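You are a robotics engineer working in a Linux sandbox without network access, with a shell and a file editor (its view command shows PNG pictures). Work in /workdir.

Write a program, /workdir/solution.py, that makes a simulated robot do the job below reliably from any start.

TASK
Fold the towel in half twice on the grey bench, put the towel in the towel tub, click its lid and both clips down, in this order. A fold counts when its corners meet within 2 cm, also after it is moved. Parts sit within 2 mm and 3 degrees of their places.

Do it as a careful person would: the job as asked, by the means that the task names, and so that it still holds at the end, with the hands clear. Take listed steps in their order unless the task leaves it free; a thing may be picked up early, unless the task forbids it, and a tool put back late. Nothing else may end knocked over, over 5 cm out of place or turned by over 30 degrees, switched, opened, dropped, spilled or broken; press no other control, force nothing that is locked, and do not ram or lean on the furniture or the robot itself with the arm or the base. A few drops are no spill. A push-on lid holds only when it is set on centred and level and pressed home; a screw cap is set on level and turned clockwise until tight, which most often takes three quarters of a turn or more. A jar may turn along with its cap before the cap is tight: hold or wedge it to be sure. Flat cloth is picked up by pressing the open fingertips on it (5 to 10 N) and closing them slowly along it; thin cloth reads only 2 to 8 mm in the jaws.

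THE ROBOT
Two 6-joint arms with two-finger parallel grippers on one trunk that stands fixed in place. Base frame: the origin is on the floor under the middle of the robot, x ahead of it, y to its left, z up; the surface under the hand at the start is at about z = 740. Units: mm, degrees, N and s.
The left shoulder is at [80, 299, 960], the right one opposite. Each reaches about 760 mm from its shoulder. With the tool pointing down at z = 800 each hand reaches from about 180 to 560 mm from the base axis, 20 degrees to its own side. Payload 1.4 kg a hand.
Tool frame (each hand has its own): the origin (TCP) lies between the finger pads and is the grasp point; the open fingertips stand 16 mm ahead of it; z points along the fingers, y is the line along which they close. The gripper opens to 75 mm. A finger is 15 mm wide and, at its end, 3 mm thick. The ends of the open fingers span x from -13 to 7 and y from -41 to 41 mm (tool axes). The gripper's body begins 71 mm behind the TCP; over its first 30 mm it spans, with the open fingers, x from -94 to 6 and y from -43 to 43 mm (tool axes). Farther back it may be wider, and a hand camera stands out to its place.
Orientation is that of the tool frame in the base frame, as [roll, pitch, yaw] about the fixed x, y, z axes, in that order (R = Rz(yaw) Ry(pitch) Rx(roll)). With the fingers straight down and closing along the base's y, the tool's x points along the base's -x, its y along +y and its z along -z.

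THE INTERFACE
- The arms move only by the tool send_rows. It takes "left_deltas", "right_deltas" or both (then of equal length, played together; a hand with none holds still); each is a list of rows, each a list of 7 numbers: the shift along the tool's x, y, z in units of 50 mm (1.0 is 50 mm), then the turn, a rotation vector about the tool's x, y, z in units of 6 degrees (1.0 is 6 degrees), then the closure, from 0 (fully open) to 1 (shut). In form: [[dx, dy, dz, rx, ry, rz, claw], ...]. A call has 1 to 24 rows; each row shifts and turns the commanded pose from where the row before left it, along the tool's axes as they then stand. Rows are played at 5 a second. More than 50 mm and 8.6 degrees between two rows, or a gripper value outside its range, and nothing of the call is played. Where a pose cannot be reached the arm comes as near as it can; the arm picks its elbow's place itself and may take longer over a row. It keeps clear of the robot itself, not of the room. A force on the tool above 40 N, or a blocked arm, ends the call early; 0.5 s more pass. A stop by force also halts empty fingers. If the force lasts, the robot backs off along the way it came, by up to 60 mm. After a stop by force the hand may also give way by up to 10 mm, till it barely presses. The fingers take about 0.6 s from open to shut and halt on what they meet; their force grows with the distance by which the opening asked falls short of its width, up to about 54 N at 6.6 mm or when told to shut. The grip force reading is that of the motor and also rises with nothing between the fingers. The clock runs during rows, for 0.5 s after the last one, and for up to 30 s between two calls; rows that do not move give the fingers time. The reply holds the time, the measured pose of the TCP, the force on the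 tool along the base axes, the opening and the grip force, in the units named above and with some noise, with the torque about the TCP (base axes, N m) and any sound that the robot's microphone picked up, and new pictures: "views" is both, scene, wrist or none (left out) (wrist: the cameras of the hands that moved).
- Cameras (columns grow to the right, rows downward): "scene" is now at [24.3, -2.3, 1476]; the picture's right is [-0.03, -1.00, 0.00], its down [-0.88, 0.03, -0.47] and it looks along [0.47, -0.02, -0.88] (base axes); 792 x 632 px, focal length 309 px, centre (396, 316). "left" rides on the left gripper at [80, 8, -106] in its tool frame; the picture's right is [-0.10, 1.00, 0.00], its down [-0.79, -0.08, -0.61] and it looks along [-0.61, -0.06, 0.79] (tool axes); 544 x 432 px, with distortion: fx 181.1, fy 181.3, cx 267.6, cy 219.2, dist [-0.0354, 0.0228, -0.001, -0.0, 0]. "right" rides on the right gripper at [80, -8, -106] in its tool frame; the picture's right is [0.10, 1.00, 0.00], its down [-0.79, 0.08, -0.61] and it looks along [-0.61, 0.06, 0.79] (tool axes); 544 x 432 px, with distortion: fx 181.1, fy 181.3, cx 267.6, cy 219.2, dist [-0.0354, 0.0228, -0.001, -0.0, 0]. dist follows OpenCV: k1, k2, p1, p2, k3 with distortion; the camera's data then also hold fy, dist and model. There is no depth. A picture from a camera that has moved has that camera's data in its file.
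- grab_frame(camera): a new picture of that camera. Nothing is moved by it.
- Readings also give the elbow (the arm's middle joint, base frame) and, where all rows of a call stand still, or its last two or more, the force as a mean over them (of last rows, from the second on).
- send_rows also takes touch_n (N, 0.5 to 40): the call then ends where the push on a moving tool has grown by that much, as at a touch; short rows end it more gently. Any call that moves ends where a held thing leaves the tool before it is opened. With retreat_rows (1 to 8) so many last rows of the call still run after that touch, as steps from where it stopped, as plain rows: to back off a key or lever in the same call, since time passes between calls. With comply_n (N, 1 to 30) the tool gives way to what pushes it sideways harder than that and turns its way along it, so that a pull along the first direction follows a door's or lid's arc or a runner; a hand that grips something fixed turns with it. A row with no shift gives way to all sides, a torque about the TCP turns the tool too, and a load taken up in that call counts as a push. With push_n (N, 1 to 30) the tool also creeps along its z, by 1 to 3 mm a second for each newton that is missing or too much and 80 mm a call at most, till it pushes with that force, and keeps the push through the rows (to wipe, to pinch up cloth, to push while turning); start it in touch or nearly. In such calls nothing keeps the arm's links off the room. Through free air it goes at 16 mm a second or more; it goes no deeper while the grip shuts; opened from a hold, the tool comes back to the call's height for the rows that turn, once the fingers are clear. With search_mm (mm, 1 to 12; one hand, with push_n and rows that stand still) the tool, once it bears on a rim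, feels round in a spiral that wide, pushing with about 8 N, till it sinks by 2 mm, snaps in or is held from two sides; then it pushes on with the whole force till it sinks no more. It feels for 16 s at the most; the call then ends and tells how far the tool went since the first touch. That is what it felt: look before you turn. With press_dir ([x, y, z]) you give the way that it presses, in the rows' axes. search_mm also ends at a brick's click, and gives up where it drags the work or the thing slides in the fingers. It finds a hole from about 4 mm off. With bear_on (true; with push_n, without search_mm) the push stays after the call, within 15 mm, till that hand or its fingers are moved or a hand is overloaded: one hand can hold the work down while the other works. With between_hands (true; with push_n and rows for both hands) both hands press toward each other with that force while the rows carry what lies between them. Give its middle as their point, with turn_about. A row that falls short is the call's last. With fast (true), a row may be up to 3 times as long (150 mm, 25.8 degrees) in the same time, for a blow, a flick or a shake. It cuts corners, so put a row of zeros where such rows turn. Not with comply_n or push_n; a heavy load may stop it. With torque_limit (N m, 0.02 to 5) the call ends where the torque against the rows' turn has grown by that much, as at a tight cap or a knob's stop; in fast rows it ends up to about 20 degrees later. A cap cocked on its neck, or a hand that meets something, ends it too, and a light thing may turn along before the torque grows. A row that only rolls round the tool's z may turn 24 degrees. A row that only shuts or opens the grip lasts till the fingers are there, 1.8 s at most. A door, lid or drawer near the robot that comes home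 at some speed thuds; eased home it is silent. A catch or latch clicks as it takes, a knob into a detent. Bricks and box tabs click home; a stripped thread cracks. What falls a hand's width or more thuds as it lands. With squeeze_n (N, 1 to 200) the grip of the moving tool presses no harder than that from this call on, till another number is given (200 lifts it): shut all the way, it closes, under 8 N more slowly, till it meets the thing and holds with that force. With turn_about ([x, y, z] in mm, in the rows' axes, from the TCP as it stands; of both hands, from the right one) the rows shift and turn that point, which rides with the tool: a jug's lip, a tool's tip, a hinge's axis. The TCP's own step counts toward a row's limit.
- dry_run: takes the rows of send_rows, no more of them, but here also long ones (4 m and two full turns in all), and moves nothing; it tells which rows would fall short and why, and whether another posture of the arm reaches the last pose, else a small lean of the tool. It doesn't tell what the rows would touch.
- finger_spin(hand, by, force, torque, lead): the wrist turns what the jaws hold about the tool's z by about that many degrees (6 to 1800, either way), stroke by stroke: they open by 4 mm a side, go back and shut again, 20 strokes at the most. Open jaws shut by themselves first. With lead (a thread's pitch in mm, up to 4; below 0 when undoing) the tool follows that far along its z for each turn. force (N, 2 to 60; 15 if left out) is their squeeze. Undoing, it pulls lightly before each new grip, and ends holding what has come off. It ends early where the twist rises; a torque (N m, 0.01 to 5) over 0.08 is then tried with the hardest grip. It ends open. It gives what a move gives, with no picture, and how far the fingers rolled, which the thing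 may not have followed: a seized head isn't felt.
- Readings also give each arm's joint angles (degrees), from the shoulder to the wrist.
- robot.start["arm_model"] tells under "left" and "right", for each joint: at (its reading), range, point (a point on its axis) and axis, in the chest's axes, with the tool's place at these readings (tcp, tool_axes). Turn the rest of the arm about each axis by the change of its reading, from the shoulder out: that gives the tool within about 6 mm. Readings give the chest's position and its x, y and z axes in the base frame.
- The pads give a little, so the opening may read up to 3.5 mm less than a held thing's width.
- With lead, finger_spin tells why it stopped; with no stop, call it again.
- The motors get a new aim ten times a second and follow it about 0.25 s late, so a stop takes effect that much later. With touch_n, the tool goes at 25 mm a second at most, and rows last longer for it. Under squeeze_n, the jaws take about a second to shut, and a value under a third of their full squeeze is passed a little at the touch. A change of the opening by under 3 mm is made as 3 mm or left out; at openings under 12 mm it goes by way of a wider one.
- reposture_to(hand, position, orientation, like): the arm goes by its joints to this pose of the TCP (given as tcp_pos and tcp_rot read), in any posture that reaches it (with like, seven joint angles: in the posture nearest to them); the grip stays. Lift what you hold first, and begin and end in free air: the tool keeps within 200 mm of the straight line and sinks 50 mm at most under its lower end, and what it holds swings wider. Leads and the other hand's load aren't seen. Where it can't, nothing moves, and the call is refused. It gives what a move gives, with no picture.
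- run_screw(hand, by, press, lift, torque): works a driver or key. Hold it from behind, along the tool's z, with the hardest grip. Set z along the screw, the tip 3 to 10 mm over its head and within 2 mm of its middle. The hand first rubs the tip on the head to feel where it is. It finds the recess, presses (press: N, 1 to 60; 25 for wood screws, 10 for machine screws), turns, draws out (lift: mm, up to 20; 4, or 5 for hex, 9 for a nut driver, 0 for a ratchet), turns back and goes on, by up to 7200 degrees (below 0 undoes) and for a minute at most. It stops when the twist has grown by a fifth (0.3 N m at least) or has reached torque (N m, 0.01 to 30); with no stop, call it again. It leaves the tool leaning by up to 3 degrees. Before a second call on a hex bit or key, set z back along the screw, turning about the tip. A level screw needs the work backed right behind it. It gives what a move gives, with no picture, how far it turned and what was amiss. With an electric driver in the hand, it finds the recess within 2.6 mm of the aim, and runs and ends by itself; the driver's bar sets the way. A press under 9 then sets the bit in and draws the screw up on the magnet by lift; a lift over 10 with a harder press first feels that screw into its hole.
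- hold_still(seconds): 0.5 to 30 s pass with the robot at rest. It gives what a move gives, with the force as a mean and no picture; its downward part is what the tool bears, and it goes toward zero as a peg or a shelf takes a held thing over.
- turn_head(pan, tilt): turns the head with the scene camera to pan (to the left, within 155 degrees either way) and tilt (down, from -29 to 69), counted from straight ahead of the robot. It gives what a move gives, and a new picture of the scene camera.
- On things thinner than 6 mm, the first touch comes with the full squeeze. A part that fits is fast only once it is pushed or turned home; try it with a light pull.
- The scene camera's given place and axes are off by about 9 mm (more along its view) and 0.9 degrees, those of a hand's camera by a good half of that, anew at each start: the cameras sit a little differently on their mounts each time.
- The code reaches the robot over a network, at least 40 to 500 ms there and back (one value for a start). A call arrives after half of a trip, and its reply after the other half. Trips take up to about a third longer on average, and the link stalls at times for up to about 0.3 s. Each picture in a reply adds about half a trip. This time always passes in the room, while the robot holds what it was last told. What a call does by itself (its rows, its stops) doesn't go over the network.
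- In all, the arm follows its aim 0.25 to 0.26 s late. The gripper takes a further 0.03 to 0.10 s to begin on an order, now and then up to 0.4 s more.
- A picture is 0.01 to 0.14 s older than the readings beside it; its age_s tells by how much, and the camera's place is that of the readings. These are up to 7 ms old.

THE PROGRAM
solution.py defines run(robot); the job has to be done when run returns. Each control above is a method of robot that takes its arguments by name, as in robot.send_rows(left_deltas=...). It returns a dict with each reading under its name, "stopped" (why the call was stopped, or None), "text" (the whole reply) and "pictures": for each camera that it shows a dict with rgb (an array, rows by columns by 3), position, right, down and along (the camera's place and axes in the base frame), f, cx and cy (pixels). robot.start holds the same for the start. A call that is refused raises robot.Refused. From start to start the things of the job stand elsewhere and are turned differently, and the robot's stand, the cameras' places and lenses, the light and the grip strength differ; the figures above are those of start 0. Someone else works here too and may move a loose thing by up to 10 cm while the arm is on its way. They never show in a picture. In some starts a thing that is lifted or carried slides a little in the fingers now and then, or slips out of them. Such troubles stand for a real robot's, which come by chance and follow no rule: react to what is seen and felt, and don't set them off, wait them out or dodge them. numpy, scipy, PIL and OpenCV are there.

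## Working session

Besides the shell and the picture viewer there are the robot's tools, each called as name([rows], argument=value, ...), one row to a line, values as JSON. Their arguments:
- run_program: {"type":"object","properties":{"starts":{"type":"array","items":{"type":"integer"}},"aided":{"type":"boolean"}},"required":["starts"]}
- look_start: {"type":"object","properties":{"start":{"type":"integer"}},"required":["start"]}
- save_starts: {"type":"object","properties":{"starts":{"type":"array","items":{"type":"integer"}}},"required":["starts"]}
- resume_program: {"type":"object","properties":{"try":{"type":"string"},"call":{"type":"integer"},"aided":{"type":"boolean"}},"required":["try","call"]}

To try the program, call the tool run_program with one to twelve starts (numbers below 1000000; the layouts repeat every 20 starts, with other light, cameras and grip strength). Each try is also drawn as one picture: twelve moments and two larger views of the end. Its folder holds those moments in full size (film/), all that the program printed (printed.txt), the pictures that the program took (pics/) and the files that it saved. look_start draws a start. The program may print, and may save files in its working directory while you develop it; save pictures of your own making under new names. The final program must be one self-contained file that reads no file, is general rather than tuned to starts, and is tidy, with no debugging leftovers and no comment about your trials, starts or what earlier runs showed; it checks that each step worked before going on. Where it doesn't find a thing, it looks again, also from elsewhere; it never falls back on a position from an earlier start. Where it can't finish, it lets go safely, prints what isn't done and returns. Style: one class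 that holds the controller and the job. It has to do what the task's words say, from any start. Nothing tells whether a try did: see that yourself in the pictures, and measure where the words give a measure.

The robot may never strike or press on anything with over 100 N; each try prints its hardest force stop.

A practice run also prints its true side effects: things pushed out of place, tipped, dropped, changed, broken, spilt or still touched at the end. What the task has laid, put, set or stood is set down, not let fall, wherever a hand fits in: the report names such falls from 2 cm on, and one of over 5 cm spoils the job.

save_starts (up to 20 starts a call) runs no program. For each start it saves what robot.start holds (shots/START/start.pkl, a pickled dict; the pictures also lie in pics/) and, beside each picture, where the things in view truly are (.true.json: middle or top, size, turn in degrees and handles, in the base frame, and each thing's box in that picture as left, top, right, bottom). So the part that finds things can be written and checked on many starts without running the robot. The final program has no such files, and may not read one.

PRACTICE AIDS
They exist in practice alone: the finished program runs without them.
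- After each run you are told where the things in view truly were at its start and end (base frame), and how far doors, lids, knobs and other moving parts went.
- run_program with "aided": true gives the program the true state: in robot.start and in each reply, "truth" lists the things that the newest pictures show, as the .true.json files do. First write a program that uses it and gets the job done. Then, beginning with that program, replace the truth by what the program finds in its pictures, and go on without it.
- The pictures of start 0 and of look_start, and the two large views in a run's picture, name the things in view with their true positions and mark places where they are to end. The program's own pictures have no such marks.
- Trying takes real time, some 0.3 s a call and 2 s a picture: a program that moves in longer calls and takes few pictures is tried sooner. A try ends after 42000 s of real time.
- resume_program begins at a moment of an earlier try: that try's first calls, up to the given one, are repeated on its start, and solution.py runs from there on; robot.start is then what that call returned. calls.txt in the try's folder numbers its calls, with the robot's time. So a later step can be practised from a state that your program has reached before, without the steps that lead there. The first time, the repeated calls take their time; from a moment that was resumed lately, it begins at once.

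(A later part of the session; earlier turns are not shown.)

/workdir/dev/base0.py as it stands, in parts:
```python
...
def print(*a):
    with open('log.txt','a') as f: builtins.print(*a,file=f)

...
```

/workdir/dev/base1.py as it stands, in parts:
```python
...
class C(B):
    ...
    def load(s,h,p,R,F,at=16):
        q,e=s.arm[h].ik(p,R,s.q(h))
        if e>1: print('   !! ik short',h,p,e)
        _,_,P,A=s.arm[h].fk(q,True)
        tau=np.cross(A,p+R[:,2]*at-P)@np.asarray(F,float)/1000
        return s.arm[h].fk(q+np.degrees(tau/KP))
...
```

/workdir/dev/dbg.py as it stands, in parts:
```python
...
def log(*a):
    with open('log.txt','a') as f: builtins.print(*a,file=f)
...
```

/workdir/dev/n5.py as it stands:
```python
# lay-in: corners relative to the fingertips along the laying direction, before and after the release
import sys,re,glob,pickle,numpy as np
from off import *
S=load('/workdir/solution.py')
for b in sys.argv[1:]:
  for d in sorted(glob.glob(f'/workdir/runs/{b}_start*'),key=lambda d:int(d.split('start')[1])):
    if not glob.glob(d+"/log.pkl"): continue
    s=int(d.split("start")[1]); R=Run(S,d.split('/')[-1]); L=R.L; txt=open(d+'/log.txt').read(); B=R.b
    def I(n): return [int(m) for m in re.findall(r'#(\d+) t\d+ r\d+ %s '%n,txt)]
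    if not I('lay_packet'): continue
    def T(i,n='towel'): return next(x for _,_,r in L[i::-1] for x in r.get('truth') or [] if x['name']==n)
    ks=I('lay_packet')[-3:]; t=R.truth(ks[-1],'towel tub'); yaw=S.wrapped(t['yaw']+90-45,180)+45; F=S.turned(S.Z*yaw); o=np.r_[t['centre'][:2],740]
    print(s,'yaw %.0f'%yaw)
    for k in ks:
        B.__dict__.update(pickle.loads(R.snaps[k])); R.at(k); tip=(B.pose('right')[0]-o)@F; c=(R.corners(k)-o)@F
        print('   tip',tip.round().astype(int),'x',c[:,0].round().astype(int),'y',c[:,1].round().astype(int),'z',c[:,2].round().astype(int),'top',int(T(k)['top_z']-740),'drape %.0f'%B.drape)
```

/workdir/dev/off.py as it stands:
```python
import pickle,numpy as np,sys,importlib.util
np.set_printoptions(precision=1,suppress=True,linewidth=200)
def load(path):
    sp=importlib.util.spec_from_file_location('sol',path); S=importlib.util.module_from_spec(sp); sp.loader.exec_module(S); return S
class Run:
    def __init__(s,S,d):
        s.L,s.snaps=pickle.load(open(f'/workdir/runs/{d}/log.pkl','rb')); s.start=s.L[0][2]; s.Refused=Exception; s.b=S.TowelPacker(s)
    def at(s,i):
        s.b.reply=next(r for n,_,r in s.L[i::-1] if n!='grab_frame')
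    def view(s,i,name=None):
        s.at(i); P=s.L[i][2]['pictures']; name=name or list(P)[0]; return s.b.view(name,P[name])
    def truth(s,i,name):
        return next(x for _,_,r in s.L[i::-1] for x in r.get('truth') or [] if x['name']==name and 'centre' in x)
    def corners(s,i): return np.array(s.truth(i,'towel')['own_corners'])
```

run_program(starts=[200,201,202,203,205,208,209,211,212,215,217,219], aided=true)

```text
start 200: the program ran to its end; ended at 177 s after 75 calls; force stops 0; side effects: none; picture: runs/048_start200/film.png
truly, at the start (base frame, mm): towel middle [389.0, -105.0, 742.0], its own corners [[247.0, -282.0, 743.0], [527.0, -281.0, 741.0], [538.0, 70.0, 741.0], [243.0, 71.0, 741.0]], 95% lying open; grey bench top [469.0, 350.0, 740.0], turned -90.0 degrees; towel tub top [608.0, 284.0, 744.0], turned -103.0 degrees; towel tub middle [608.0, 284.0, 769.0], turned -103.0 degrees; blue tub lid middle [340.0, 230.0, 758.0], turned 95.0 degrees; right tub clip middle [328.0, 362.0, 754.0], turned to 99.8 degrees (shut 0.0, open 100.0); left tub clip middle [352.0, 98.0, 754.0], turned to 99.8 degrees (shut 0.0, open 100.0); crumpled t-shirt middle [372.0, 545.0, 770.0], its own corners (two of the hem, then the upper outer ends) [[295.0, 565.0, 742.0], [361.0, 516.0, 744.0], [360.0, 459.0, 741.0], [317.0, 634.0, 741.0]], the middle of its top edge [471.0, 520.0, 749.0], 18% lying open
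truly, at the end (base frame, mm): towel middle [382.0, -67.0, 748.0], its own corners [[454.0, 22.0, 750.0], [454.0, 21.0, 745.0], [448.0, 11.0, 752.0], [454.0, 11.0, 751.0]], 26% lying open; grey bench top [469.0, 350.0, 740.0], turned -90.0 degrees; towel tub top [385.0, -64.0, 744.0], turned -90.0 degrees; towel tub middle [385.0, -64.0, 769.0], turned -90.0 degrees; blue tub lid middle [340.0, 230.0, 758.0], turned 95.0 degrees; crumpled t-shirt middle [372.0, 545.0, 770.0], its own corners (two of the hem, then the upper outer ends) [[295.0, 565.0, 742.0], [361.0, 516.0, 744.0], [360.0, 459.0, 741.0], [317.0, 634.0, 741.0]], the middle of its top edge [471.0, 520.0, 749.0], 18% lying open; right tub clip middle [328.0, 362.0, 754.0], turned to 99.8 degrees (shut 0.0, open 100.0); folded orange t-shirt middle [372.0, 835.0, 771.0], turned -89.0 degrees; folded orange t-shirt middle [381.0, 828.0, 750.0], turned -91.0 degrees
truly, parts that move: right tub clip turns from 0 (shut) to 100 (open) degrees: 99.8 at the start, 99.8 to 99.8 on the way, 99.8 at the end; left tub clip turns from 0 (shut) to 100 (open) degrees: 99.8 at the start, 99.8 to 99.8 on the way, 99.8 at the end
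The towel lies folded in the tub, and the lid and both clips are down.

start 201: the program ran to its end; ended at 193 s after 87 calls; force stops 0; side effects: none; picture: runs/048_start201/film.png
truly, at the start (base frame, mm): towel middle [389.0, -105.0, 742.0], its own corners [[247.0, -282.0, 743.0], [527.0, -281.0, 741.0], [538.0, 70.0, 741.0], [243.0, 71.0, 741.0]], 95% lying open; grey bench top [469.0, 350.0, 740.0], turned -90.0 degrees; towel tub top [600.0, 241.0, 744.0], turned -95.0 degrees; towel tub middle [600.0, 241.0, 769.0], turned -95.0 degrees; blue tub lid middle [337.0, 254.0, 758.0], turned -92.0 degrees; crumpled t-shirt middle [372.0, 545.0, 770.0], its own corners (two of the hem, then the upper outer ends) [[295.0, 565.0, 742.0], [361.0, 516.0, 744.0], [360.0, 459.0, 741.0], [317.0, 634.0, 741.0]], the middle of its top edge [471.0, 520.0, 749.0], 18% lying open; left tub clip middle [340.0, 386.0, 754.0], turned to 99.9 degrees (shut 0.0, open 100.0); right tub clip middle [333.0, 121.0, 754.0], turned to 99.9 degrees (shut 0.0, open 100.0); folded orange t-shirt middle [372.0, 835.0, 771.0], turned -89.0 degrees; folded orange t-shirt middle [381.0, 828.0, 750.0], turned -91.0 degrees
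truly, at the end (base frame, mm): towel middle [382.0, -65.0, 747.0], its own corners [[448.0, 25.0, 753.0], [452.0, 24.0, 745.0], [446.0, 15.0, 754.0], [452.0, 15.0, 753.0]], 25% lying open; grey bench top [469.0, 350.0, 740.0], turned -90.0 degrees; towel tub top [384.0, -61.0, 744.0], turned -90.0 degrees; towel tub middle [384.0, -61.0, 769.0], turned -90.0 degrees; blue tub lid middle [337.0, 254.0, 758.0], turned -92.0 degrees; crumpled t-shirt middle [372.0, 545.0, 770.0], its own corners (two of the hem, then the upper outer ends) [[295.0, 565.0, 742.0], [361.0, 516.0, 744.0], [360.0, 459.0, 741.0], [317.0, 634.0, 741.0]], the middle of its top edge [471.0, 520.0, 749.0], 18% lying open; left tub clip middle [340.0, 386.0, 754.0], turned to 99.9 degrees (shut 0.0, open 100.0); folded orange t-shirt middle [372.0, 835.0, 771.0], turned -89.0 degrees; folded orange t-shirt middle [381.0, 828.0, 750.0], turned -91.0 degrees
truly, parts that move: left tub clip turns from 0 (shut) to 100 (open) degrees: 99.9 at the start, 99.9 to 99.9 on the way, 99.9 at the end; right tub clip turns from 0 (shut) to 100 (open) degrees: 99.9 at the start, 99.9 to 99.9 on the way, 99.9 at the end
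The towel lies folded in the tub, and the lid and both clips are down.

start 202: the program ran to its end; ended at 173 s after 77 calls; force stops 0; side effects: none; picture: runs/048_start202/film.png
truly, at the start (base frame, mm): towel middle [339.0, -205.0, 742.0], its own corners [[197.0, -382.0, 743.0], [477.0, -381.0, 741.0], [488.0, -30.0, 741.0], [193.0, -29.0, 741.0]], 95% lying open; grey bench top [419.0, 250.0, 740.0], turned -90.0 degrees; towel tub top [569.0, 120.0, 744.0], turned 92.0 degrees; towel tub middle [569.0, 120.0, 769.0], turned 92.0 degrees; blue tub lid middle [284.0, 181.0, 758.0], turned -87.0 degrees; crumpled t-shirt middle [322.0, 445.0, 770.0], its own corners (two of the hem, then the upper outer ends) [[245.0, 465.0, 742.0], [311.0, 416.0, 744.0], [310.0, 359.0, 741.0], [267.0, 534.0, 741.0]], the middle of its top edge [421.0, 420.0, 749.0], 18% lying open; left tub clip middle [278.0, 313.0, 754.0], turned to 99.9 degrees (shut 0.0, open 100.0); right tub clip middle [290.0, 49.0, 754.0], turned to 99.9 degrees (shut 0.0, open 100.0); folded orange t-shirt middle [322.0, 735.0, 771.0], turned -89.0 degrees; folded orange t-shirt middle [331.0, 728.0, 750.0], turned -91.0 degrees
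truly, at the end (base frame, mm): towel middle [369.0, -105.0, 751.0], its own corners [[435.0, -23.0, 749.0], [435.0, -27.0, 745.0], [357.0, -45.0, 768.0], [437.0, -26.0, 750.0]], 24% lying open; grey bench top [419.0, 250.0, 740.0], turned -90.0 degrees; towel tub top [374.0, -109.0, 744.0], turned 91.0 degrees; towel tub middle [374.0, -109.0, 769.0], turned 91.0 degrees; blue tub lid middle [284.0, 181.0, 758.0], turned -87.0 degrees; crumpled t-shirt middle [322.0, 445.0, 770.0], its own corners (two of the hem, then the upper outer ends) [[245.0, 465.0, 742.0], [311.0, 416.0, 744.0], [310.0, 359.0, 741.0], [267.0, 534.0, 741.0]], the middle of its top edge [421.0, 420.0, 749.0], 18% lying open; folded orange t-shirt middle [322.0, 735.0, 771.0], turned -89.0 degrees; folded orange t-shirt middle [331.0, 728.0, 750.0], turned -91.0 degrees; left tub clip middle [278.0, 313.0, 754.0], turned to 99.9 degrees (shut 0.0, open 100.0)
truly, parts that move: left tub clip turns from 0 (shut) to 100 (open) degrees: 99.9 at the start, 99.9 to 99.9 on the way, 99.9 at the end; right tub clip turns from 0 (shut) to 100 (open) degrees: 99.9 at the start, 99.9 to 99.9 on the way, 99.9 at the end
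The towel lies folded in the tub, and the lid and both clips are down.

start 203: the program ran to its end; ended at 217 s after 93 calls; force stops 0; side effects: none; picture: runs/048_start203/film.png
truly, at the start (base frame, mm): towel middle [463.0, -212.0, 742.0], its own corners [[319.0, -388.0, 743.0], [600.0, -389.0, 741.0], [613.0, -38.0, 741.0], [318.0, -35.0, 741.0]], 95% lying open; grey bench top [519.0, 250.0, 740.0], turned -90.0 degrees; towel tub top [652.0, 154.0, 744.0], turned 69.0 degrees; towel tub middle [652.0, 154.0, 769.0], turned 69.0 degrees; blue tub lid middle [389.0, 155.0, 758.0], turned -90.0 degrees; crumpled t-shirt middle [422.0, 445.0, 770.0], its own corners (two of the hem, then the upper outer ends) [[345.0, 465.0, 742.0], [411.0, 416.0, 744.0], [410.0, 359.0, 741.0], [367.0, 534.0, 741.0]], the middle of its top edge [521.0, 420.0, 749.0], 18% lying open; left tub clip middle [389.0, 288.0, 754.0], turned to 99.9 degrees (shut 0.0, open 100.0); right tub clip middle [389.0, 22.0, 754.0], turned to 99.9 degrees (shut 0.0, open 100.0); folded orange t-shirt middle [422.0, 735.0, 771.0], turned -89.0 degrees; folded orange t-shirt middle [431.0, 728.0, 750.0], turned -91.0 degrees
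truly, at the end (base frame, mm): towel middle [406.0, -136.0, 751.0], its own corners [[467.0, -39.0, 749.0], [465.0, -44.0, 745.0], [457.0, -56.0, 751.0], [471.0, -57.0, 750.0]], 27% lying open; grey bench top [519.0, 250.0, 740.0], turned -90.0 degrees; towel tub top [406.0, -132.0, 744.0], turned 91.0 degrees; towel tub middle [406.0, -132.0, 769.0], turned 91.0 degrees; blue tub lid middle [389.0, 155.0, 758.0], turned -90.0 degrees; crumpled t-shirt middle [422.0, 445.0, 770.0], its own corners (two of the hem, then the upper outer ends) [[345.0, 465.0, 742.0], [411.0, 416.0, 744.0], [410.0, 359.0, 741.0], [367.0, 534.0, 741.0]], the middle of its top edge [521.0, 420.0, 749.0], 18% lying open; folded orange t-shirt middle [422.0, 735.0, 771.0], turned -89.0 degrees; folded orange t-shirt middle [431.0, 728.0, 750.0], turned -91.0 degrees; left tub clip middle [389.0, 288.0, 754.0], turned to 99.9 degrees (shut 0.0, open 100.0)
truly, parts that move: left tub clip turns from 0 (shut) to 100 (open) degrees: 99.9 at the start, 99.9 to 99.9 on the way, 99.9 at the end; right tub clip turns from 0 (shut) to 100 (open) degrees: 99.9 at the start, 99.9 to 99.9 on the way, 99.9 at the end
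The towel lies folded in the tub, and the lid and both clips are down.

start 205: the program ran to its end; ended at 197 s after 81 calls; force stops 0; side effects: none; picture: runs/048_start205/film.png
truly, at the start (base frame, mm): towel middle [407.0, -41.0, 742.0], its own corners [[253.0, -208.0, 743.0], [532.0, -227.0, 741.0], [568.0, 123.0, 741.0], [273.0, 145.0, 741.0]], 94% lying open; grey bench top [519.0, 400.0, 740.0], turned -90.0 degrees; towel tub top [672.0, 378.0, 744.0], turned -8.0 degrees; towel tub middle [672.0, 378.0, 769.0], turned -8.0 degrees; blue tub lid middle [380.0, 329.0, 758.0], turned -95.0 degrees; left tub clip middle [391.0, 461.0, 754.0], turned to 99.9 degrees (shut 0.0, open 100.0); crumpled t-shirt middle [422.0, 595.0, 770.0], its own corners (two of the hem, then the upper outer ends) [[345.0, 615.0, 742.0], [411.0, 566.0, 744.0], [410.0, 509.0, 741.0], [367.0, 684.0, 741.0]], the middle of its top edge [521.0, 570.0, 749.0], 18% lying open; right tub clip middle [369.0, 197.0, 754.0], turned to 99.9 degrees (shut 0.0, open 100.0)
truly, at the end (base frame, mm): towel middle [402.0, -58.0, 749.0], its own corners [[320.0, 14.0, 749.0], [310.0, 2.0, 745.0], [326.0, 11.0, 751.0], [324.0, 18.0, 749.0]], 27% lying open; grey bench top [519.0, 400.0, 740.0], turned -90.0 degrees; towel tub top [394.0, -59.0, 744.0], turned 1.0 degrees; towel tub middle [394.0, -59.0, 769.0], turned 1.0 degrees; blue tub lid middle [380.0, 329.0, 758.0], turned -95.0 degrees; crumpled t-shirt middle [422.0, 595.0, 770.0], its own corners (two of the hem, then the upper outer ends) [[345.0, 615.0, 742.0], [411.0, 566.0, 744.0], [410.0, 509.0, 741.0], [367.0, 684.0, 741.0]], the middle of its top edge [521.0, 570.0, 749.0], 18% lying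 open; left tub clip middle [391.0, 461.0, 754.0], turned to 99.9 degrees (shut 0.0, open 100.0); folded orange t-shirt middle [422.0, 885.0, 771.0], turned -89.0 degrees; folded orange t-shirt middle [431.0, 878.0, 750.0], turned -91.0 degrees; right tub clip middle [369.0, 197.0, 754.0], turned to 99.9 degrees (shut 0.0, open 100.0)
truly, parts that move: left tub clip turns from 0 (shut) to 100 (open) degrees: 99.9 at the start, 99.9 to 99.9 on the way, 99.9 at the end; right tub clip turns from 0 (shut) to 100 (open) degrees: 99.9 at the start, 99.9 to 99.9 on the way, 99.9 at the end
The towel lies folded in the tub, and the lid and both clips are down.

start 208: the program ran to its end; ended at 178 s after 75 calls; force stops 0; side effects: none; picture: runs/048_start208/film.png
truly, at the start (base frame, mm): towel middle [413.0, -111.0, 742.0], its own corners [[268.0, -286.0, 743.0], [549.0, -289.0, 741.0], [564.0, 62.0, 741.0], [269.0, 67.0, 741.0]], 94% lying open; grey bench top [469.0, 300.0, 740.0], turned -90.0 degrees; towel tub top [602.0, 266.0, 744.0], turned -3.0 degrees; towel tub middle [602.0, 266.0, 769.0], turned -3.0 degrees; blue tub lid middle [335.0, 210.0, 758.0], turned -97.0 degrees; left tub clip middle [351.0, 342.0, 754.0], turned to 99.9 degrees (shut 0.0, open 100.0); right tub clip middle [319.0, 79.0, 754.0], turned to 99.9 degrees (shut 0.0, open 100.0); crumpled t-shirt middle [372.0, 495.0, 770.0], its own corners (two of the hem, then the upper outer ends) [[295.0, 515.0, 742.0], [361.0, 466.0, 744.0], [360.0, 409.0, 741.0], [317.0, 584.0, 741.0]], the middle of its top edge [471.0, 470.0, 749.0], 18% lying open
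truly, at the end (base frame, mm): towel middle [387.0, -66.0, 749.0], its own corners [[293.0, -7.0, 749.0], [295.0, -13.0, 745.0], [307.0, -9.0, 751.0], [306.0, -5.0, 748.0]], 26% lying open; grey bench top [469.0, 300.0, 740.0], turned -90.0 degrees; towel tub top [380.0, -68.0, 744.0], turned 0.0 degrees; towel tub middle [380.0, -68.0, 769.0], turned 0.0 degrees; blue tub lid middle [335.0, 210.0, 758.0], turned -97.0 degrees; crumpled t-shirt middle [372.0, 495.0, 770.0], its own corners (two of the hem, then the upper outer ends) [[295.0, 515.0, 742.0], [361.0, 466.0, 744.0], [360.0, 409.0, 741.0], [317.0, 584.0, 741.0]], the middle of its top edge [471.0, 470.0, 749.0], 18% lying open; left tub clip middle [351.0, 342.0, 754.0], turned to 99.9 degrees (shut 0.0, open 100.0); folded orange t-shirt middle [372.0, 785.0, 771.0], turned -89.0 degrees; folded orange t-shirt middle [381.0, 778.0, 750.0], turned -91.0 degrees
truly, parts that move: left tub clip turns from 0 (shut) to 100 (open) degrees: 99.9 at the start, 99.9 to 99.9 on the way, 99.9 at the end; right tub clip turns from 0 (shut) to 100 (open) degrees: 99.9 at the start, 99.9 to 99.9 on the way, 99.9 at the end
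The towel lies folded in the tub, and the lid and both clips are down.

start 209: the program ran to its end; ended at 220 s after 94 calls; force stops 0; side effects: none; picture: runs/048_start209/film.png
truly, at the start (base frame, mm): towel middle [477.0, -39.0, 742.0], its own corners [[327.0, -210.0, 743.0], [607.0, -221.0, 741.0], [634.0, 129.0, 741.0], [339.0, 143.0, 741.0]], 94% lying open; grey bench top [519.0, 400.0, 740.0], turned -90.0 degrees; towel tub top [657.0, 331.0, 744.0], turned -100.0 degrees; towel tub middle [657.0, 331.0, 769.0], turned -100.0 degrees; blue tub lid middle [384.0, 353.0, 758.0], turned -88.0 degrees; right tub clip middle [388.0, 221.0, 754.0], turned to 99.9 degrees (shut 0.0, open 100.0); left tub clip middle [380.0, 486.0, 754.0], turned to 99.9 degrees (shut 0.0, open 100.0); crumpled t-shirt middle [422.0, 595.0, 770.0], its own corners (two of the hem, then the upper outer ends) [[345.0, 615.0, 742.0], [411.0, 566.0, 744.0], [410.0, 509.0, 741.0], [367.0, 684.0, 741.0]], the middle of its top edge [521.0, 570.0, 749.0], 18% lying open
truly, at the end (base frame, mm): towel middle [391.0, -67.0, 748.0], its own corners [[464.0, 11.0, 750.0], [464.0, 17.0, 745.0], [460.0, 4.0, 752.0], [463.0, 11.0, 751.0]], 25% lying open; grey bench top [519.0, 400.0, 740.0], turned -90.0 degrees; towel tub top [396.0, -62.0, 744.0], turned -91.0 degrees; towel tub middle [396.0, -62.0, 769.0], turned -91.0 degrees; blue tub lid middle [384.0, 353.0, 758.0], turned -88.0 degrees; left tub clip middle [380.0, 486.0, 754.0], turned to 99.9 degrees (shut 0.0, open 100.0); crumpled t-shirt middle [422.0, 595.0, 770.0], its own corners (two of the hem, then the upper outer ends) [[345.0, 615.0, 742.0], [411.0, 566.0, 744.0], [410.0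, 509.0, 741.0], [367.0, 684.0, 741.0]], the middle of its top edge [521.0, 570.0, 749.0], 18% lying open; right tub clip middle [388.0, 221.0, 754.0], turned to 99.9 degrees (shut 0.0, open 100.0); folded orange t-shirt middle [422.0, 885.0, 771.0], turned -89.0 degrees; folded orange t-shirt middle [431.0, 878.0, 750.0], turned -91.0 degrees
truly, parts that move: right tub clip turns from 0 (shut) to 100 (open) degrees: 99.9 at the start, 99.9 to 99.9 on the way, 99.9 at the end; left tub clip turns from 0 (shut) to 100 (open) degrees: 99.9 at the start, 99.9 to 99.9 on the way, 99.9 at the end
The towel lies folded in the tub, and the lid and both clips are down.

start 211: the program ran to its end; ended at 197 s after 77 calls; force stops 0; side effects: none; picture: runs/048_start211/film.png
truly, at the start (base frame, mm): towel middle [461.0, -158.0, 742.0], its own corners [[324.0, -340.0, 743.0], [605.0, -330.0, 741.0], [604.0, 22.0, 741.0], [309.0, 13.0, 741.0]], 94% lying open; grey bench top [519.0, 300.0, 740.0], turned -90.0 degrees; towel tub top [653.0, 190.0, 744.0], turned -9.0 degrees; towel tub middle [653.0, 190.0, 769.0], turned -9.0 degrees; blue tub lid middle [387.0, 178.0, 758.0], turned -91.0 degrees; crumpled t-shirt middle [422.0, 495.0, 770.0], its own corners (two of the hem, then the upper outer ends) [[345.0, 515.0, 742.0], [411.0, 466.0, 744.0], [410.0, 409.0, 741.0], [367.0, 584.0, 741.0]], the middle of its top edge [521.0, 470.0, 749.0], 18% lying open; right tub clip middle [384.0, 46.0, 754.0], turned to 99.9 degrees (shut 0.0, open 100.0); left tub clip middle [389.0, 311.0, 754.0], turned to 99.9 degrees (shut 0.0, open 100.0); folded orange t-shirt middle [422.0, 785.0, 771.0], turned -89.0 degrees; folded orange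 t-shirt middle [431.0, 778.0, 750.0], turned -91.0 degrees
truly, at the end (base frame, mm): towel middle [404.0, -91.0, 749.0], its own corners [[314.0, -25.0, 748.0], [314.0, -32.0, 745.0], [327.0, -28.0, 751.0], [325.0, -22.0, 749.0]], 26% lying open; grey bench top [519.0, 300.0, 740.0], turned -90.0 degrees; towel tub top [397.0, -94.0, 744.0], turned 1.0 degrees; towel tub middle [397.0, -94.0, 769.0], turned 1.0 degrees; blue tub lid middle [387.0, 178.0, 758.0], turned -91.0 degrees; crumpled t-shirt middle [422.0, 495.0, 770.0], its own corners (two of the hem, then the upper outer ends) [[345.0, 515.0, 742.0], [411.0, 466.0, 744.0], [410.0, 409.0, 741.0], [367.0, 584.0, 741.0]], the middle of its top edge [521.0, 470.0, 749.0], 18% lying open; folded orange t-shirt middle [422.0, 785.0, 771.0], turned -89.0 degrees; left tub clip middle [389.0, 311.0, 754.0], turned to 99.9 degrees (shut 0.0, open 100.0); folded orange t-shirt middle [431.0, 778.0, 750.0], turned -91.0 degrees
truly, parts that move: right tub clip turns from 0 (shut) to 100 (open) degrees: 99.9 at the start, 99.9 to 99.9 on the way, 99.9 at the end; left tub clip turns from 0 (shut) to 100 (open) degrees: 99.9 at the start, 99.9 to 99.9 on the way, 99.9 at the end
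The towel lies folded in the tub, and the lid and both clips are down.

start 212: the program ran to its end; ended at 181 s after 83 calls; force stops 0; side effects: none; picture: runs/048_start212/film.png
truly, at the start (base frame, mm): towel middle [360.0, -105.0, 742.0], its own corners [[204.0, -270.0, 743.0], [483.0, -292.0, 741.0], [522.0, 57.0, 741.0], [228.0, 82.0, 741.0]], 94% lying open; grey bench top [469.0, 350.0, 740.0], turned -90.0 degrees; towel tub top [602.0, 313.0, 744.0], turned -81.0 degrees; towel tub middle [602.0, 313.0, 769.0], turned -81.0 degrees; blue tub lid middle [350.0, 229.0, 758.0], turned -92.0 degrees; right tub clip middle [345.0, 97.0, 754.0], turned to 99.9 degrees (shut 0.0, open 100.0); left tub clip middle [355.0, 362.0, 754.0], turned to 99.9 degrees (shut 0.0, open 100.0); crumpled t-shirt middle [372.0, 545.0, 770.0], its own corners (two of the hem, then the upper outer ends) [[295.0, 565.0, 742.0], [361.0, 516.0, 744.0], [360.0, 459.0, 741.0], [317.0, 634.0, 741.0]], the middle of its top edge [471.0, 520.0, 749.0], 18% lying open
truly, at the end (base frame, mm): towel middle [393.0, -53.0, 747.0], its own corners [[462.0, 33.0, 749.0], [465.0, 29.0, 745.0], [463.0, 27.0, 752.0], [466.0, 29.0, 751.0]], 26% lying open; grey bench top [469.0, 350.0, 740.0], turned -90.0 degrees; towel tub top [391.0, -58.0, 744.0], turned -90.0 degrees; towel tub middle [391.0, -58.0, 769.0], turned -90.0 degrees; blue tub lid middle [350.0, 229.0, 758.0], turned -92.0 degrees; crumpled t-shirt middle [372.0, 545.0, 770.0], its own corners (two of the hem, then the upper outer ends) [[295.0, 565.0, 742.0], [361.0, 516.0, 744.0], [360.0, 459.0, 741.0], [317.0, 634.0, 741.0]], the middle of its top edge [471.0, 520.0, 749.0], 18%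 lying open; left tub clip middle [355.0, 362.0, 754.0], turned to 99.9 degrees (shut 0.0, open 100.0); folded orange t-shirt middle [372.0, 835.0, 771.0], turned -89.0 degrees; folded orange t-shirt middle [381.0, 828.0, 750.0], turned -91.0 degrees
truly, parts that move: right tub clip turns from 0 (shut) to 100 (open) degrees: 99.9 at the start, 99.9 to 99.9 on the way, 99.9 at the end; left tub clip turns from 0 (shut) to 100 (open) degrees: 99.9 at the start, 99.9 to 99.9 on the way, 99.9 at the end
The towel lies folded in the tub, and the lid and both clips are down.

start 215: the program ran to its end; ended at 170 s after 77 calls; force stops 0; side effects: none; picture: runs/048_start215/film.png
truly, at the start (base frame, mm): towel middle [518.0, -155.0, 742.0], its own corners [[375.0, -332.0, 743.0], [656.0, -332.0, 741.0], [667.0, 20.0, 741.0], [372.0, 21.0, 741.0]], 94% lying open; grey bench top [569.0, 300.0, 740.0], turned -90.0 degrees; towel tub top [696.0, 251.0, 744.0], turned 6.0 degrees; towel tub middle [696.0, 251.0, 769.0], turned 6.0 degrees; blue tub lid middle [429.0, 185.0, 758.0], turned -84.0 degrees; right tub clip middle [442.0, 53.0, 754.0], turned to 99.9 degrees (shut 0.0, open 100.0); crumpled t-shirt middle [472.0, 495.0, 770.0], its own corners (two of the hem, then the upper outer ends) [[395.0, 515.0, 742.0], [461.0, 466.0, 744.0], [460.0, 409.0, 741.0], [417.0, 584.0, 741.0]], the middle of its top edge [571.0, 470.0, 749.0], 18% lying open; left tub clip middle [416.0, 316.0, 754.0], turned to 99.9 degrees (shut 0.0, open 100.0); folded orange t-shirt middle [472.0, 785.0, 771.0], turned -89.0 degrees; folded orange t-shirt middle [481.0, 778.0, 750.0], turned -91.0 degrees
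truly, at the end (base frame, mm): towel middle [465.0, -93.0, 747.0], its own corners [[379.0, -22.0, 749.0], [382.0, -24.0, 745.0], [382.0, -22.0, 753.0], [381.0, -18.0, 752.0]], 26% lying open; grey bench top [569.0, 300.0, 740.0], turned -90.0 degrees; towel tub top [453.0, -90.0, 744.0], turned 0.0 degrees; towel tub middle [453.0, -90.0, 769.0], turned 0.0 degrees; blue tub lid middle [429.0, 185.0, 758.0], turned -84.0 degrees; crumpled t-shirt middle [472.0, 495.0, 770.0], its own corners (two of the hem, then the upper outer ends) [[395.0, 515.0, 742.0], [461.0, 466.0, 744.0], [460.0, 409.0, 741.0], [417.0, 584.0, 741.0]], the middle of its top edge [571.0, 470.0, 749.0], 18% lying open; left tub clip middle [416.0, 316.0, 754.0], turned to 99.9 degrees (shut 0.0, open 100.0); folded orange t-shirt middle [472.0, 785.0, 771.0], turned -89.0 degrees; folded orange t-shirt middle [481.0, 778.0, 750.0], turned -91.0 degrees
truly, parts that move: right tub clip turns from 0 (shut) to 100 (open) degrees: 99.9 at the start, 99.9 to 99.9 on the way, 99.9 at the end; left tub clip turns from 0 (shut) to 100 (open) degrees: 99.9 at the start, 99.9 to 99.9 on the way, 99.9 at the end
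The towel lies folded in the tub, and the lid and both clips are down.

start 217: the program ran to its end; ended at 168 s after 76 calls; force stops 0; side effects: none; picture: runs/048_start217/film.png
truly, at the start (base frame, mm): towel middle [428.0, -167.0, 742.0], its own corners [[268.0, -328.0, 743.0], [547.0, -357.0, 741.0], [594.0, -9.0, 741.0], [301.0, 23.0, 741.0]], 94% lying open; grey bench top [469.0, 250.0, 740.0], turned -90.0 degrees; towel tub top [607.0, 186.0, 744.0], turned -84.0 degrees; towel tub middle [607.0, 186.0, 769.0], turned -84.0 degrees; blue tub lid middle [346.0, 156.0, 758.0], turned -89.0 degrees; left tub clip middle [343.0, 288.0, 754.0], turned to 99.9 degrees (shut 0.0, open 100.0); right tub clip middle [349.0, 23.0, 754.0], turned to 99.9 degrees (shut 0.0, open 100.0); crumpled t-shirt middle [372.0, 445.0, 770.0], its own corners (two of the hem, then the upper outer ends) [[295.0, 465.0, 742.0], [361.0, 416.0, 744.0], [360.0, 359.0, 741.0], [317.0, 534.0, 741.0]], the middle of its top edge [471.0, 420.0, 749.0], 18% lying open
truly, at the end (base frame, mm): towel middle [400.0, -139.0, 750.0], its own corners [[464.0, -53.0, 750.0], [462.0, -53.0, 745.0], [464.0, -64.0, 751.0], [471.0, -64.0, 749.0]], 25% lying open; grey bench top [469.0, 250.0, 740.0], turned -90.0 degrees; towel tub top [400.0, -136.0, 744.0], turned -89.0 degrees; towel tub middle [400.0, -136.0, 769.0], turned -89.0 degrees; blue tub lid middle [346.0, 156.0, 758.0], turned -89.0 degrees; crumpled t-shirt middle [372.0, 445.0, 770.0], its own corners (two of the hem, then the upper outer ends) [[295.0, 465.0, 742.0], [361.0, 416.0, 744.0], [360.0, 359.0, 741.0], [317.0, 534.0, 741.0]], the middle of its top edge [471.0, 420.0, 749.0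], 18% lying open; folded orange t-shirt middle [372.0, 735.0, 771.0], turned -89.0 degrees; folded orange t-shirt middle [381.0, 728.0, 750.0], turned -91.0 degrees; left tub clip middle [343.0, 288.0, 754.0], turned to 99.9 degrees (shut 0.0, open 100.0)
truly, parts that move: left tub clip turns from 0 (shut) to 100 (open) degrees: 99.9 at the start, 99.9 to 99.9 on the way, 99.9 at the end; right tub clip turns from 0 (shut) to 100 (open) degrees: 99.9 at the start, 99.9 to 99.9 on the way, 99.9 at the end
The towel lies folded in the tub, and the lid and both clips are down.

start 219: the program ran to its end; ended at 169 s after 75 calls; force stops 0; side effects: none; picture: runs/048_start219/film.png
truly, at the start (base frame, mm): towel middle [370.0, -190.0, 742.0], its own corners [[233.0, -372.0, 743.0], [513.0, -362.0, 741.0], [513.0, -11.0, 741.0], [218.0, -19.0, 741.0]], 94% lying open; grey bench top [469.0, 250.0, 740.0], turned -90.0 degrees; towel tub top [620.0, 154.0, 744.0], turned -92.0 degrees; towel tub middle [620.0, 154.0, 769.0], turned -92.0 degrees; blue tub lid middle [355.0, 149.0, 758.0], turned -92.0 degrees; left tub clip middle [359.0, 282.0, 754.0], turned to 99.9 degrees (shut 0.0, open 100.0); right tub clip middle [351.0, 17.0, 754.0], turned to 99.9 degrees (shut 0.0, open 100.0); crumpled t-shirt middle [372.0, 445.0, 770.0], its own corners (two of the hem, then the upper outer ends) [[295.0, 465.0, 742.0], [361.0, 416.0, 744.0], [360.0, 359.0, 741.0], [317.0, 534.0, 741.0]], the middle of its top edge [471.0, 420.0, 749.0], 18% lying open
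truly, at the end (base frame, mm): towel middle [388.0, -147.0, 751.0], its own corners [[455.0, -66.0, 747.0], [446.0, -59.0, 745.0], [445.0, -67.0, 751.0], [452.0, -67.0, 748.0]], 25% lying open; grey bench top [469.0, 250.0, 740.0], turned -90.0 degrees; towel tub top [388.0, -140.0, 744.0], turned -90.0 degrees; towel tub middle [388.0, -140.0, 769.0], turned -90.0 degrees; blue tub lid middle [355.0, 149.0, 758.0], turned -92.0 degrees; crumpled t-shirt middle [372.0, 445.0, 770.0], its own corners (two of the hem, then the upper outer ends) [[295.0, 465.0, 742.0], [361.0, 416.0, 744.0], [360.0, 359.0, 741.0], [317.0, 534.0, 741.0]], the middle of its top edge [471.0, 420.0, 749.0], 18% lying open; folded orange t-shirt middle [372.0, 735.0, 771.0], turned -89.0 degrees; folded orange t-shirt middle [381.0, 728.0, 750.0], turned -91.0 degrees; left tub clip middle [359.0, 282.0, 754.0], turned to 99.9 degrees (shut 0.0, open 100.0)
truly, parts that move: left tub clip turns from 0 (shut) to 100 (open) degrees: 99.9 at the start, 99.9 to 99.9 on the way, 99.9 at the end; right tub clip turns from 0 (shut) to 100 (open) degrees: 99.9 at the start, 99.9 to 99.9 on the way, 99.9 at the end
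The towel lies folded in the tub, and the lid and both clips are down.
```

```bash
cd /workdir/dev; python3 n2.py 048; python3 m2.py 048; python3 n5.py 048; ls -la ../runs/048*/log.pkl | awk '{print $5,$9}'
```

```text
start lie | F1 | folded spread (side out) | turned | in tub | end | grips z/opening | slides
 200 x |  6  7 | 10 ( -1  -4) | 14 ( -2  -4) | 13 (  3  10) | 13 top 22 | 7/3.0 8/5.0 | 0 1 pinches 1
 201 x |  7  7 |  9 ( -2  -1) | 13 ( -2   0) | 14 (  1  10) | 14 top 22 | 7/3.0 7/4.9 | 0 2 pinches 1
 202 x |  6 89 | 89 ( 41  -2) | 88 ( 40   0) | 84 ( 38  10) | 84 top 30 | 5/2.8 12/5.6 | 0 1 pinches 1
 203 x |  8 14 | 16 (  3  -3) | 19 (  2  -2) | 19 (  2  15) | 19 top 40 | 9/3.1 10/5.1 | 1 2 pinches 1
 205 a |  9 10 | 14 ( -5  -6) | 14 ( -4  -4) | 21 ( -6  10) | 21 top 23 | -0/2.9 7/4.9 | 0 1 pinches 1
 208 a |  7  7 |  9 ( -3  -2) | 13 ( -3   0) | 14 ( -3  12) | 14 top 27 | 4/3.1 6/4.8 | 0 1 pinches 1
 209 x |  6  6 | 12 ( -2  -6) | 16 ( -2  -4) | 15 (  2   6) | 15 top 24 | 3/2.7 6/4.7 | 1 2 pinches 2
 211 a | 10  8 | 10 ( -0  -4) | 13 ( -2  -2) | 15 ( -4  12) | 15 top 32 | 4/2.7 10/4.9 | 0 1 pinches 1
 212 x |  9  5 | 10 ( -2  -2) | 10 ( -4  -2) |  7 ( -1   3) |  7 top 18 | 4/3.1 5/4.7 | 0 2 pinches 1
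 215 a |  6  7 | 12 ( -0  -6) | 16 ( -2  -4) |  9 ( -3   1) |  9 top 19 | 4/2.6 7/4.4 | 0 1 pinches 1
 217 x |  7  8 | 10 (  1  -3) | 12 ( -0  -2) | 14 ( -4  11) | 14 top 32 | 5/3.1 6/4.8 | 0 1 pinches 1
 219 x |  7  9 | 11 (  2  -8) | 13 (  1  -6) | 11 (  2   4) | 11 top 41 | 2/2.9 6/4.9 | 0 1 pinches 1
200 overhang seen 20.7 true [12  9 14 14] z [ 1  7 -7 -1] tip -3.3  8.3 o 5.0 4.8 4.8 4.8 hang [10 10  8 11] top 13
201 overhang seen 20.9 true [18 14 16 16] z [-4  5 -8 -4] tip -1.4  7.1 o 4.9 4.9 4.9 4.9 hang [19 16 15 16] top 20
202 overhang seen 17.3 true [17  6  7 15] z [-6  3 -7 -7] tip -0.3 11.5 o 5.6 5.2 5.2 5.2 hang [23 14 10 19] top 23
203 overhang seen 21.3 true [21 11 19 16] z [ -3   5 -10  -4] tip -2.2  9.6 o 5.1 4.7 4.7 4.7 hang [25 15 22 20] top 25
205 overhang seen 21.2 true [13 11 15 16] z [ 1  4 -9 -4] tip -4.5  6.9 o 4.9 4.9 4.9 4.9 hang [13 12 13 15] top 15
208 overhang seen 22.6 true [15 12 14 13] z [-1  5 -8 -3] tip -1.2  6.1 o 4.8 4.6 4.6 4.6 hang [22 20 19 19] top 22
209 overhang seen 21.4 true [14  8 15 15] z [ 0  7 -8 -2] tip -0.8  5.9 o 4.7 4.7 4.7 4.7 hang [13  9  9 13] top 16
211 overhang seen 20.4 true [14  8 12 13] z [-2  5 -8 -4] tip -1.0  9.5 o 4.9 4.6 4.6 4.6 hang [15 12 11 14] top 17
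212 overhang seen 20.5 true [10  3  9  8] z [ 1  7 -2  0] tip -4.9  5.2 o 4.7 4.7 4.7 4.7 hang [16  9 12 13] top 16
215 overhang seen 17.9 true [10  4 11 11] z [ 4  9 -6  0] tip -1.5  7.0 o 4.4 4.4 4.8 4.8 hang [14  8 16 16] top 16
217 overhang seen 19.2 true [11  7 11 11] z [ 1  7 -5 -1] tip -3.7  6.3 o 4.8 4.6 4.6 4.6 hang [11  9  7  9] top 12
219 overhang seen 21.1 true [ 7  7 13 13] z [ 2  6 -6 -1] tip -4.1  6.5 o 4.9 4.8 4.8 4.8 hang [ 7  7 12 12] top 13
200 yaw 0
   tip [ 12 -54 244] x [67 64 62 69] y [-52 -47 -58 -56] z [256 256 254 256] top 259 drape 158
   tip [12 51 22] x [63 60 61 68] y [68 72 52 62] z [31 28 34 29] top 35 drape 158
   tip [11 64 97] x [69 69 63 69] y [86 85 75 75] z [10  5 12 11] top 22 drape 158
201 yaw 0
   tip [ 12 -55 239] x [66 67 65 71] y [-52 -45 -60 -57] z [259 257 256 257] top 259 drape 156
   tip [10 48 18] x [61 60 61 67] y [66 73 58 62] z [32 25 33 30] top 34 drape 156
   tip [11 63 96] x [64 68 62 68] y [86 85 76 76] z [13  5 14 13] top 22 drape 156
202 yaw 1
   tip [ 16 -50 243] x [ 66  66 -12  69] y [-51 -44 -66 -55] z [266 257 253 262] top 266 drape 159
   tip [14 56 20] x [ 61  59 -17  64] y [70 73 42 67] z [34 23 30 30] top 37 drape 159
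   tip [14 70 97] x [ 62  62 -16  64] y [85 81 64 82] z [ 9  5 28 10] top 30 drape 159
203 yaw 1
   tip [ 11 -45 241] x [64 61 54 68] y [-44 -36 -59 -52] z [266 257 263 261] top 266 drape 156
   tip [10 56 21] x [57 52 55 67] y [76 76 57 64] z [31 20 37 30] top 41 drape 156
   tip [10 73 98] x [63 61 52 66] y [92 87 75 74] z [ 9  5 11 10] top 40 drape 156
205 yaw 91
   tip [  7 -54 244] x [67 57 63 71] y [-49 -46 -58 -52] z [256 255 258 259] top 259 drape 159
   tip [13 49 19] x [72 60 68 76] y [57 58 52 57] z [31 32 35 32] top 35 drape 159
   tip [ 9 70 96] x [74 62 71 78] y [73 83 67 69] z [ 9  5 11  9] top 23 drape 159
208 yaw 90
   tip [ 13 -56 235] x [62 57 62 68] y [-43 -41 -57 -49] z [253 250 251 250] top 253 drape 154
   tip [17 42 19] x [61 55 61 67] y [59 62 53 57] z [34 30 35 31] top 35 drape 154
   tip [12 62 96] x [61 55 59 63] y [87 85 73 74] z [ 9  5 11  8] top 27 drape 154
209 yaw -1
   tip [ 18 -45 239] x [65 64 60 69] y [-52 -45 -66 -58] z [253 250 249 253] top 256 drape 155
   tip [13 56 20] x [62 61 51 62] y [55 57 34 48] z [26 18 42 38] top 42 drape 155
   tip [11 71 97] x [67 67 63 66] y [74 80 67 74] z [10  5 12 11] top 24 drape 155
211 yaw 91
   tip [ 17 -58 241] x [68 63 65 72] y [-43 -41 -54 -49] z [254 250 250 253] top 255 drape 156
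   tip [19 42 20] x [68 56 66 73] y [67 73 48 61] z [29 23 37 28] top 38 drape 156
   tip [15 63 97] x [70 63 67 73] y [82 82 69 71] z [ 8  5 11  9] top 32 drape 156
212 yaw 0
   tip [  9 -64 245] x [65 66 65 70] y [-53 -49 -66 -59] z [261 255 258 259] top 261 drape 159
   tip [13 47 15] x [69 69 70 74] y [73 79 63 71] z [35 25 37 34] top 37 drape 159
   tip [ 12  58 100] x [71 74 72 75] y [91 87 85 87] z [ 9  5 12 11] top 18 drape 159
215 yaw 90
   tip [  2 -61 245] x [61 56 64 67] y [-40 -37 -62 -61] z [254 248 260 258] top 260 drape 159
   tip [ 7 43 21] x [67 62 68 71] y [62 63 53 59] z [31 24 36 32] top 37 drape 159
   tip [ 4 63 97] x [68 66 68 72] y [74 71 71 72] z [ 9  5 13 12] top 19 drape 159
217 yaw 1
   tip [  5 -57 243] x [61 59 58 64] y [-47 -43 -56 -52] z [255 253 250 253] top 255 drape 160
   tip [11 50 21] x [62 56 61 69] y [72 75 51 63] z [23 17 32 21] top 54 drape 160
   tip [11 63 98] x [65 63 65 72] y [82 82 71 71] z [10  5 11  9] top 32 drape 160
219 yaw 0
   tip [ 10 -54 246] x [63 58 56 64] y [-49 -44 -58 -50] z [253 253 258 258] top 259 drape 159
   tip [13 53 20] x [65 55 58 65] y [62 70 60 64] z [19 17 29 23] top 44 drape 159
   tip [11 64 98] x [67 58 57 64] y [74 81 73 73] z [ 7  5 11  8] top 41 drape 159
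29723904 ../runs/048_start200/log.pkl
33499854 ../runs/048_start201/log.pkl
30447352 ../runs/048_start202/log.pkl
34885517 ../runs/048_start203/log.pkl
31902422 ../runs/048_start205/log.pkl
29724440 ../runs/048_start208/log.pkl
34891101 ../runs/048_start209/log.pkl
30450722 ../runs/048_start211/log.pkl
31939217 ../runs/048_start212/log.pkl
30456159 ../runs/048_start215/log.pkl
29741992 ../runs/048_start217/log.pkl
29723649 ../runs/048_start219/log.pkl
```

```bash
cd /workdir/dev; sed -n 1,60p ../runs/048_start202/log.txt | cut -c1-220; cat pm.py; python3 - <<'E'
import pickle
L=pickle.load(open('/workdir/runs/048_start202/log.pkl','rb'))[0]
print([(i,list(r['pictures'])) for i,(n,k,r) in enumerate(L) if r.get('pictures')])
E
```

```text
#1 t4 r3 park  l(260 558 239) e2 o74.9 r(257 -560 242) e4 o74.9 | d 280 295 353 351 x456 c0(197 -382 743) c3(193 -29.0 741) top 764 tub(569 120 769 92 0) lid(284 181 750 -87 0) clips 100 100
    refine (scene (lid) 0.54)(283 193 -0.00 -0.00 0.00 93)
    refine (scene (tub) 0.88)(575 134 93)
    refine (left (lid towel) 0.83)(279 178 -0.01 0.00 -0.00 94)
    refine (right (lid towel) 0.93)(281 181 -0.01 0.00 -0.00 94)
#3 t10 r10 hover  l(342 -74 53) e3 o38.1 r(348 -343 51) e3 o39.5 | 
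    refine (left (towel) 0.55)
    refine (right (towel) 0.54)
    see_side (left 288)
    see_side (right 277)
    find_bench_end ((346 -397 740) 1.2)
#6 t15 r15 drag_towel  l(312 68 111) e1 o38.1 r(457 -268 72) e1 o72.4 | 
#7 t19 r22 drag_towel  r(492 -266 27.6) e3 o74.9 | d 295 295 352 358 x463 c0(225 -392 743) c3(211 -40 741) top 744
#8 t21 r24 drag_towel  r(343 -338 68) e3 o74.9 | 
#9 t25 r26 hover  l(344 -65 52) e1 o38.1 r(362 -339 54) e3 o38.8 | 
    see_side (left 288)
    see_side (right 294)
#12 t29 r34 press  l(358 -71 -0.95) e4 o38.1 r(378 -341 2.4) e2 o38.8 | 
    see_side (left 292)
    see_pinch (left (299 1.6 4.8) 38)
    see_side (right 295)
    see_pinch (right (296 0.20 3.7) 39)
#15 t32 r46 press  l(360 -69 -0.85) e3 o38.1 | 
    see_side (left 291)
    see_pinch (left (299 0.81 4.5) 38)
#17 t42 r82 pinch  l(360 -69 -0.72) e3 o2.1 r(379 -342 1.9) e1 o1.8 | d 257 255 357 357 x441 c0(246 -392 743) c3(229 -35 741) top 761
    see_side (left 254)
    see_pinch (left (261 -0.72 27.6) 2.1)
    see_side (right 259)
    see_pinch (right (259 -0.22 7.7) 1.8)
#20 t47 r103 first_fold  l(289 -100 157) e2 o2.1 r(294 -373 155) e1 o1.8 | d 7 117 328 358 x356 c0(288 -411 760) c3(224 -89 779) top 913
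#21 t51 r117 first_fold  l(464 -97 10.6) e4 o2.1 r(466 -371 11.2) e3 o1.8 | d 6 88 356 345 x351 c0(326 -415 745) c3(328 -59 741) top 763
#22 t54 r123 first_fold  l(491 -95 55) e6 o30.1 r(496 -370 58) e3 o29.7 | d 6 89 355 346 x351 c0(324 -415 745) c3(325 -60 741) top 757
#23 t59 r126 park  l(260 560 236) e4 o30.1 | 
#24 t63 r129 see_folded  r(429 -362 108) e3 o74.9 | 
    box ((405 160 3.0) -0.08 (154 354))
    see_folded ((405 -17.2 3.0) -0.08)
#26 t66 r131 take_hems  r(394 -433 5.1) e4 o74.9 | 
#27 t69 r133 take_hems  r(392 -401 -0.33) e3 o23.8 | 
#28 t72 r143 take_hems  r(394 -400 5.3) e4 o2.8 | d 8 89 351 346 x351 c0(328 -422 747) c3(319 -71 741) top 757
#29 t73 r147 take_hems  r(393 -396 24.1) e3 o2.8 | d 7 89 348 345 x349 c0(326 -419 760) c3(319 -71 741) top 770
    take_hems (395 (-10.9 13.2))
#31 t77 r161 second_fold  r(394 -352 165) e1 o2.8 | d 8 89 252 257 x258 c0(327 -364 915) c3(316 -182 741) top 915
    box ((398 181 2.0) 1.7 (150 80))
#34 t82 r175 second_fold  r(379 -170 12.1) e2 o2.8 | d 7 90 15 91 x93 c0(312 -167 754) c3(313 -175 741) top 765
#38 t91 r203 second_fold  r(382 -231 69) e3 o2.8 | d 7 89 74 110 x113 c0(315 -222 808) c3(313 -189 741) top 816
#41 t93 r211 second_fold  r(383 -196 11.9) e3 o2.8 | d 9 90 12 85 x85 c0(317 -188 752) c3(312 -188 741) top 763
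#43 t96 r218 second_fold  r(384 -182 59) e2 o29.7 | d 13 89 4 86 x85 c0(317 -184 742) c3(313 -185 741) top 760
#44 t98 r219 see_folded  r(411 -223 112) e3 o74.9 | 
    box ((403 129 6.0) 4.1 (151 185))
    see_folded ((397 211 6.0) 184)
#46 t102 r222 slide_folded  r(401 -267 24.4) e4 o74.9 | 
#48 t111 r266 slide_folded  r(399 -328 28.4) e3 o74.9 | d 14 88 4 85 x84 c0(467 -422 734) c3(471 -420 733) top 759
#49 t115 r268 see_folded  r(426 -365 112) e3 o74.9 | 
    box ((400 67 6.0) 1.9 (148 181))
    see_folded ((403 -17.3 6.0) 1.9)
    refine (scene (tub) 0.92)(565 133 94)
    refine (scene (lid) 0.54)(278 186 -0.00 -0.00 0.00 94)
#52 t120 r273 take_tub  l(533 182 131) e3 o45.1 | 
    refine (left (tub) 0.82)(567 132 93)
# montage by call index: pm.py cols crop(l,t,r,b|-) scale run:idx[,idx..] ...   idx may be "name+k": k-th picture after ...
import sys,pickle,numpy as np
from PIL import Image,ImageDraw
cols=int(sys.argv[1]); crop=None if sys.argv[2]=='-' else tuple(map(int,sys.argv[2].split(','))); sc=float(sys.argv[3]); ims=[]
for a in sys.argv[4:]:
    r,ix=a.split(':'); b,s=r.split('/'); L=pickle.load(open(f'/workdir/runs/{b}_start{s}/log.pkl','rb'))[0]
    for i in map(int,ix.split(',')):
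        while not L[i][2].get('pictures'): i+=1
        n,p=list(L[i][2]['pictures'].items())[0]; im=Image.fromarray(np.uint8(p['rgb']))
        if n=='scene': im=im.crop((210,170,560,448)).resize((544,432),Image.BICUBIC)
        if crop: im=im.crop(crop) if n!='scene' else im.resize((crop[2]-crop[0],crop[3]-crop[1]))
        im=im.resize((int(im.width*sc),int(im.height*sc)),Image.BICUBIC); ImageDraw.Draw(im).text((3,3),f'{s} #{i} {n}',fill='red'); ims.append(im)
w,h=ims[0].size; W=Image.new('RGB',(w*cols,h*((len(ims)+cols-1)//cols)))
for i,im in enumerate(ims): W.paste(im,(i%cols*w,i//cols*h))
W.save('/workdir/pics/z.png')
[(0, ['scene', 'right', 'left']), (2, ['scene']), (4, ['left']), (5, ['right']), (10, ['left']), (11, ['right']), (13, ['left']), (14, ['right']), (16, ['left']), (18, ['left']), (19, ['right']), (25, ['right']), (31, ['right']), (32, ['right']), (34, ['right']), (35, ['right']), (38, ['right']), (39, ['right']), (41, ['right']), (43, ['right']), (45, ['right']), (50, ['right']), (51, ['scene']), (53, ['left']), (63, ['left']), (65, ['scene']), (67, ['right']), (68, ['scene']), (71, ['right']), (73, ['right']), (75, ['scene']), (77, ['scene'])]
```

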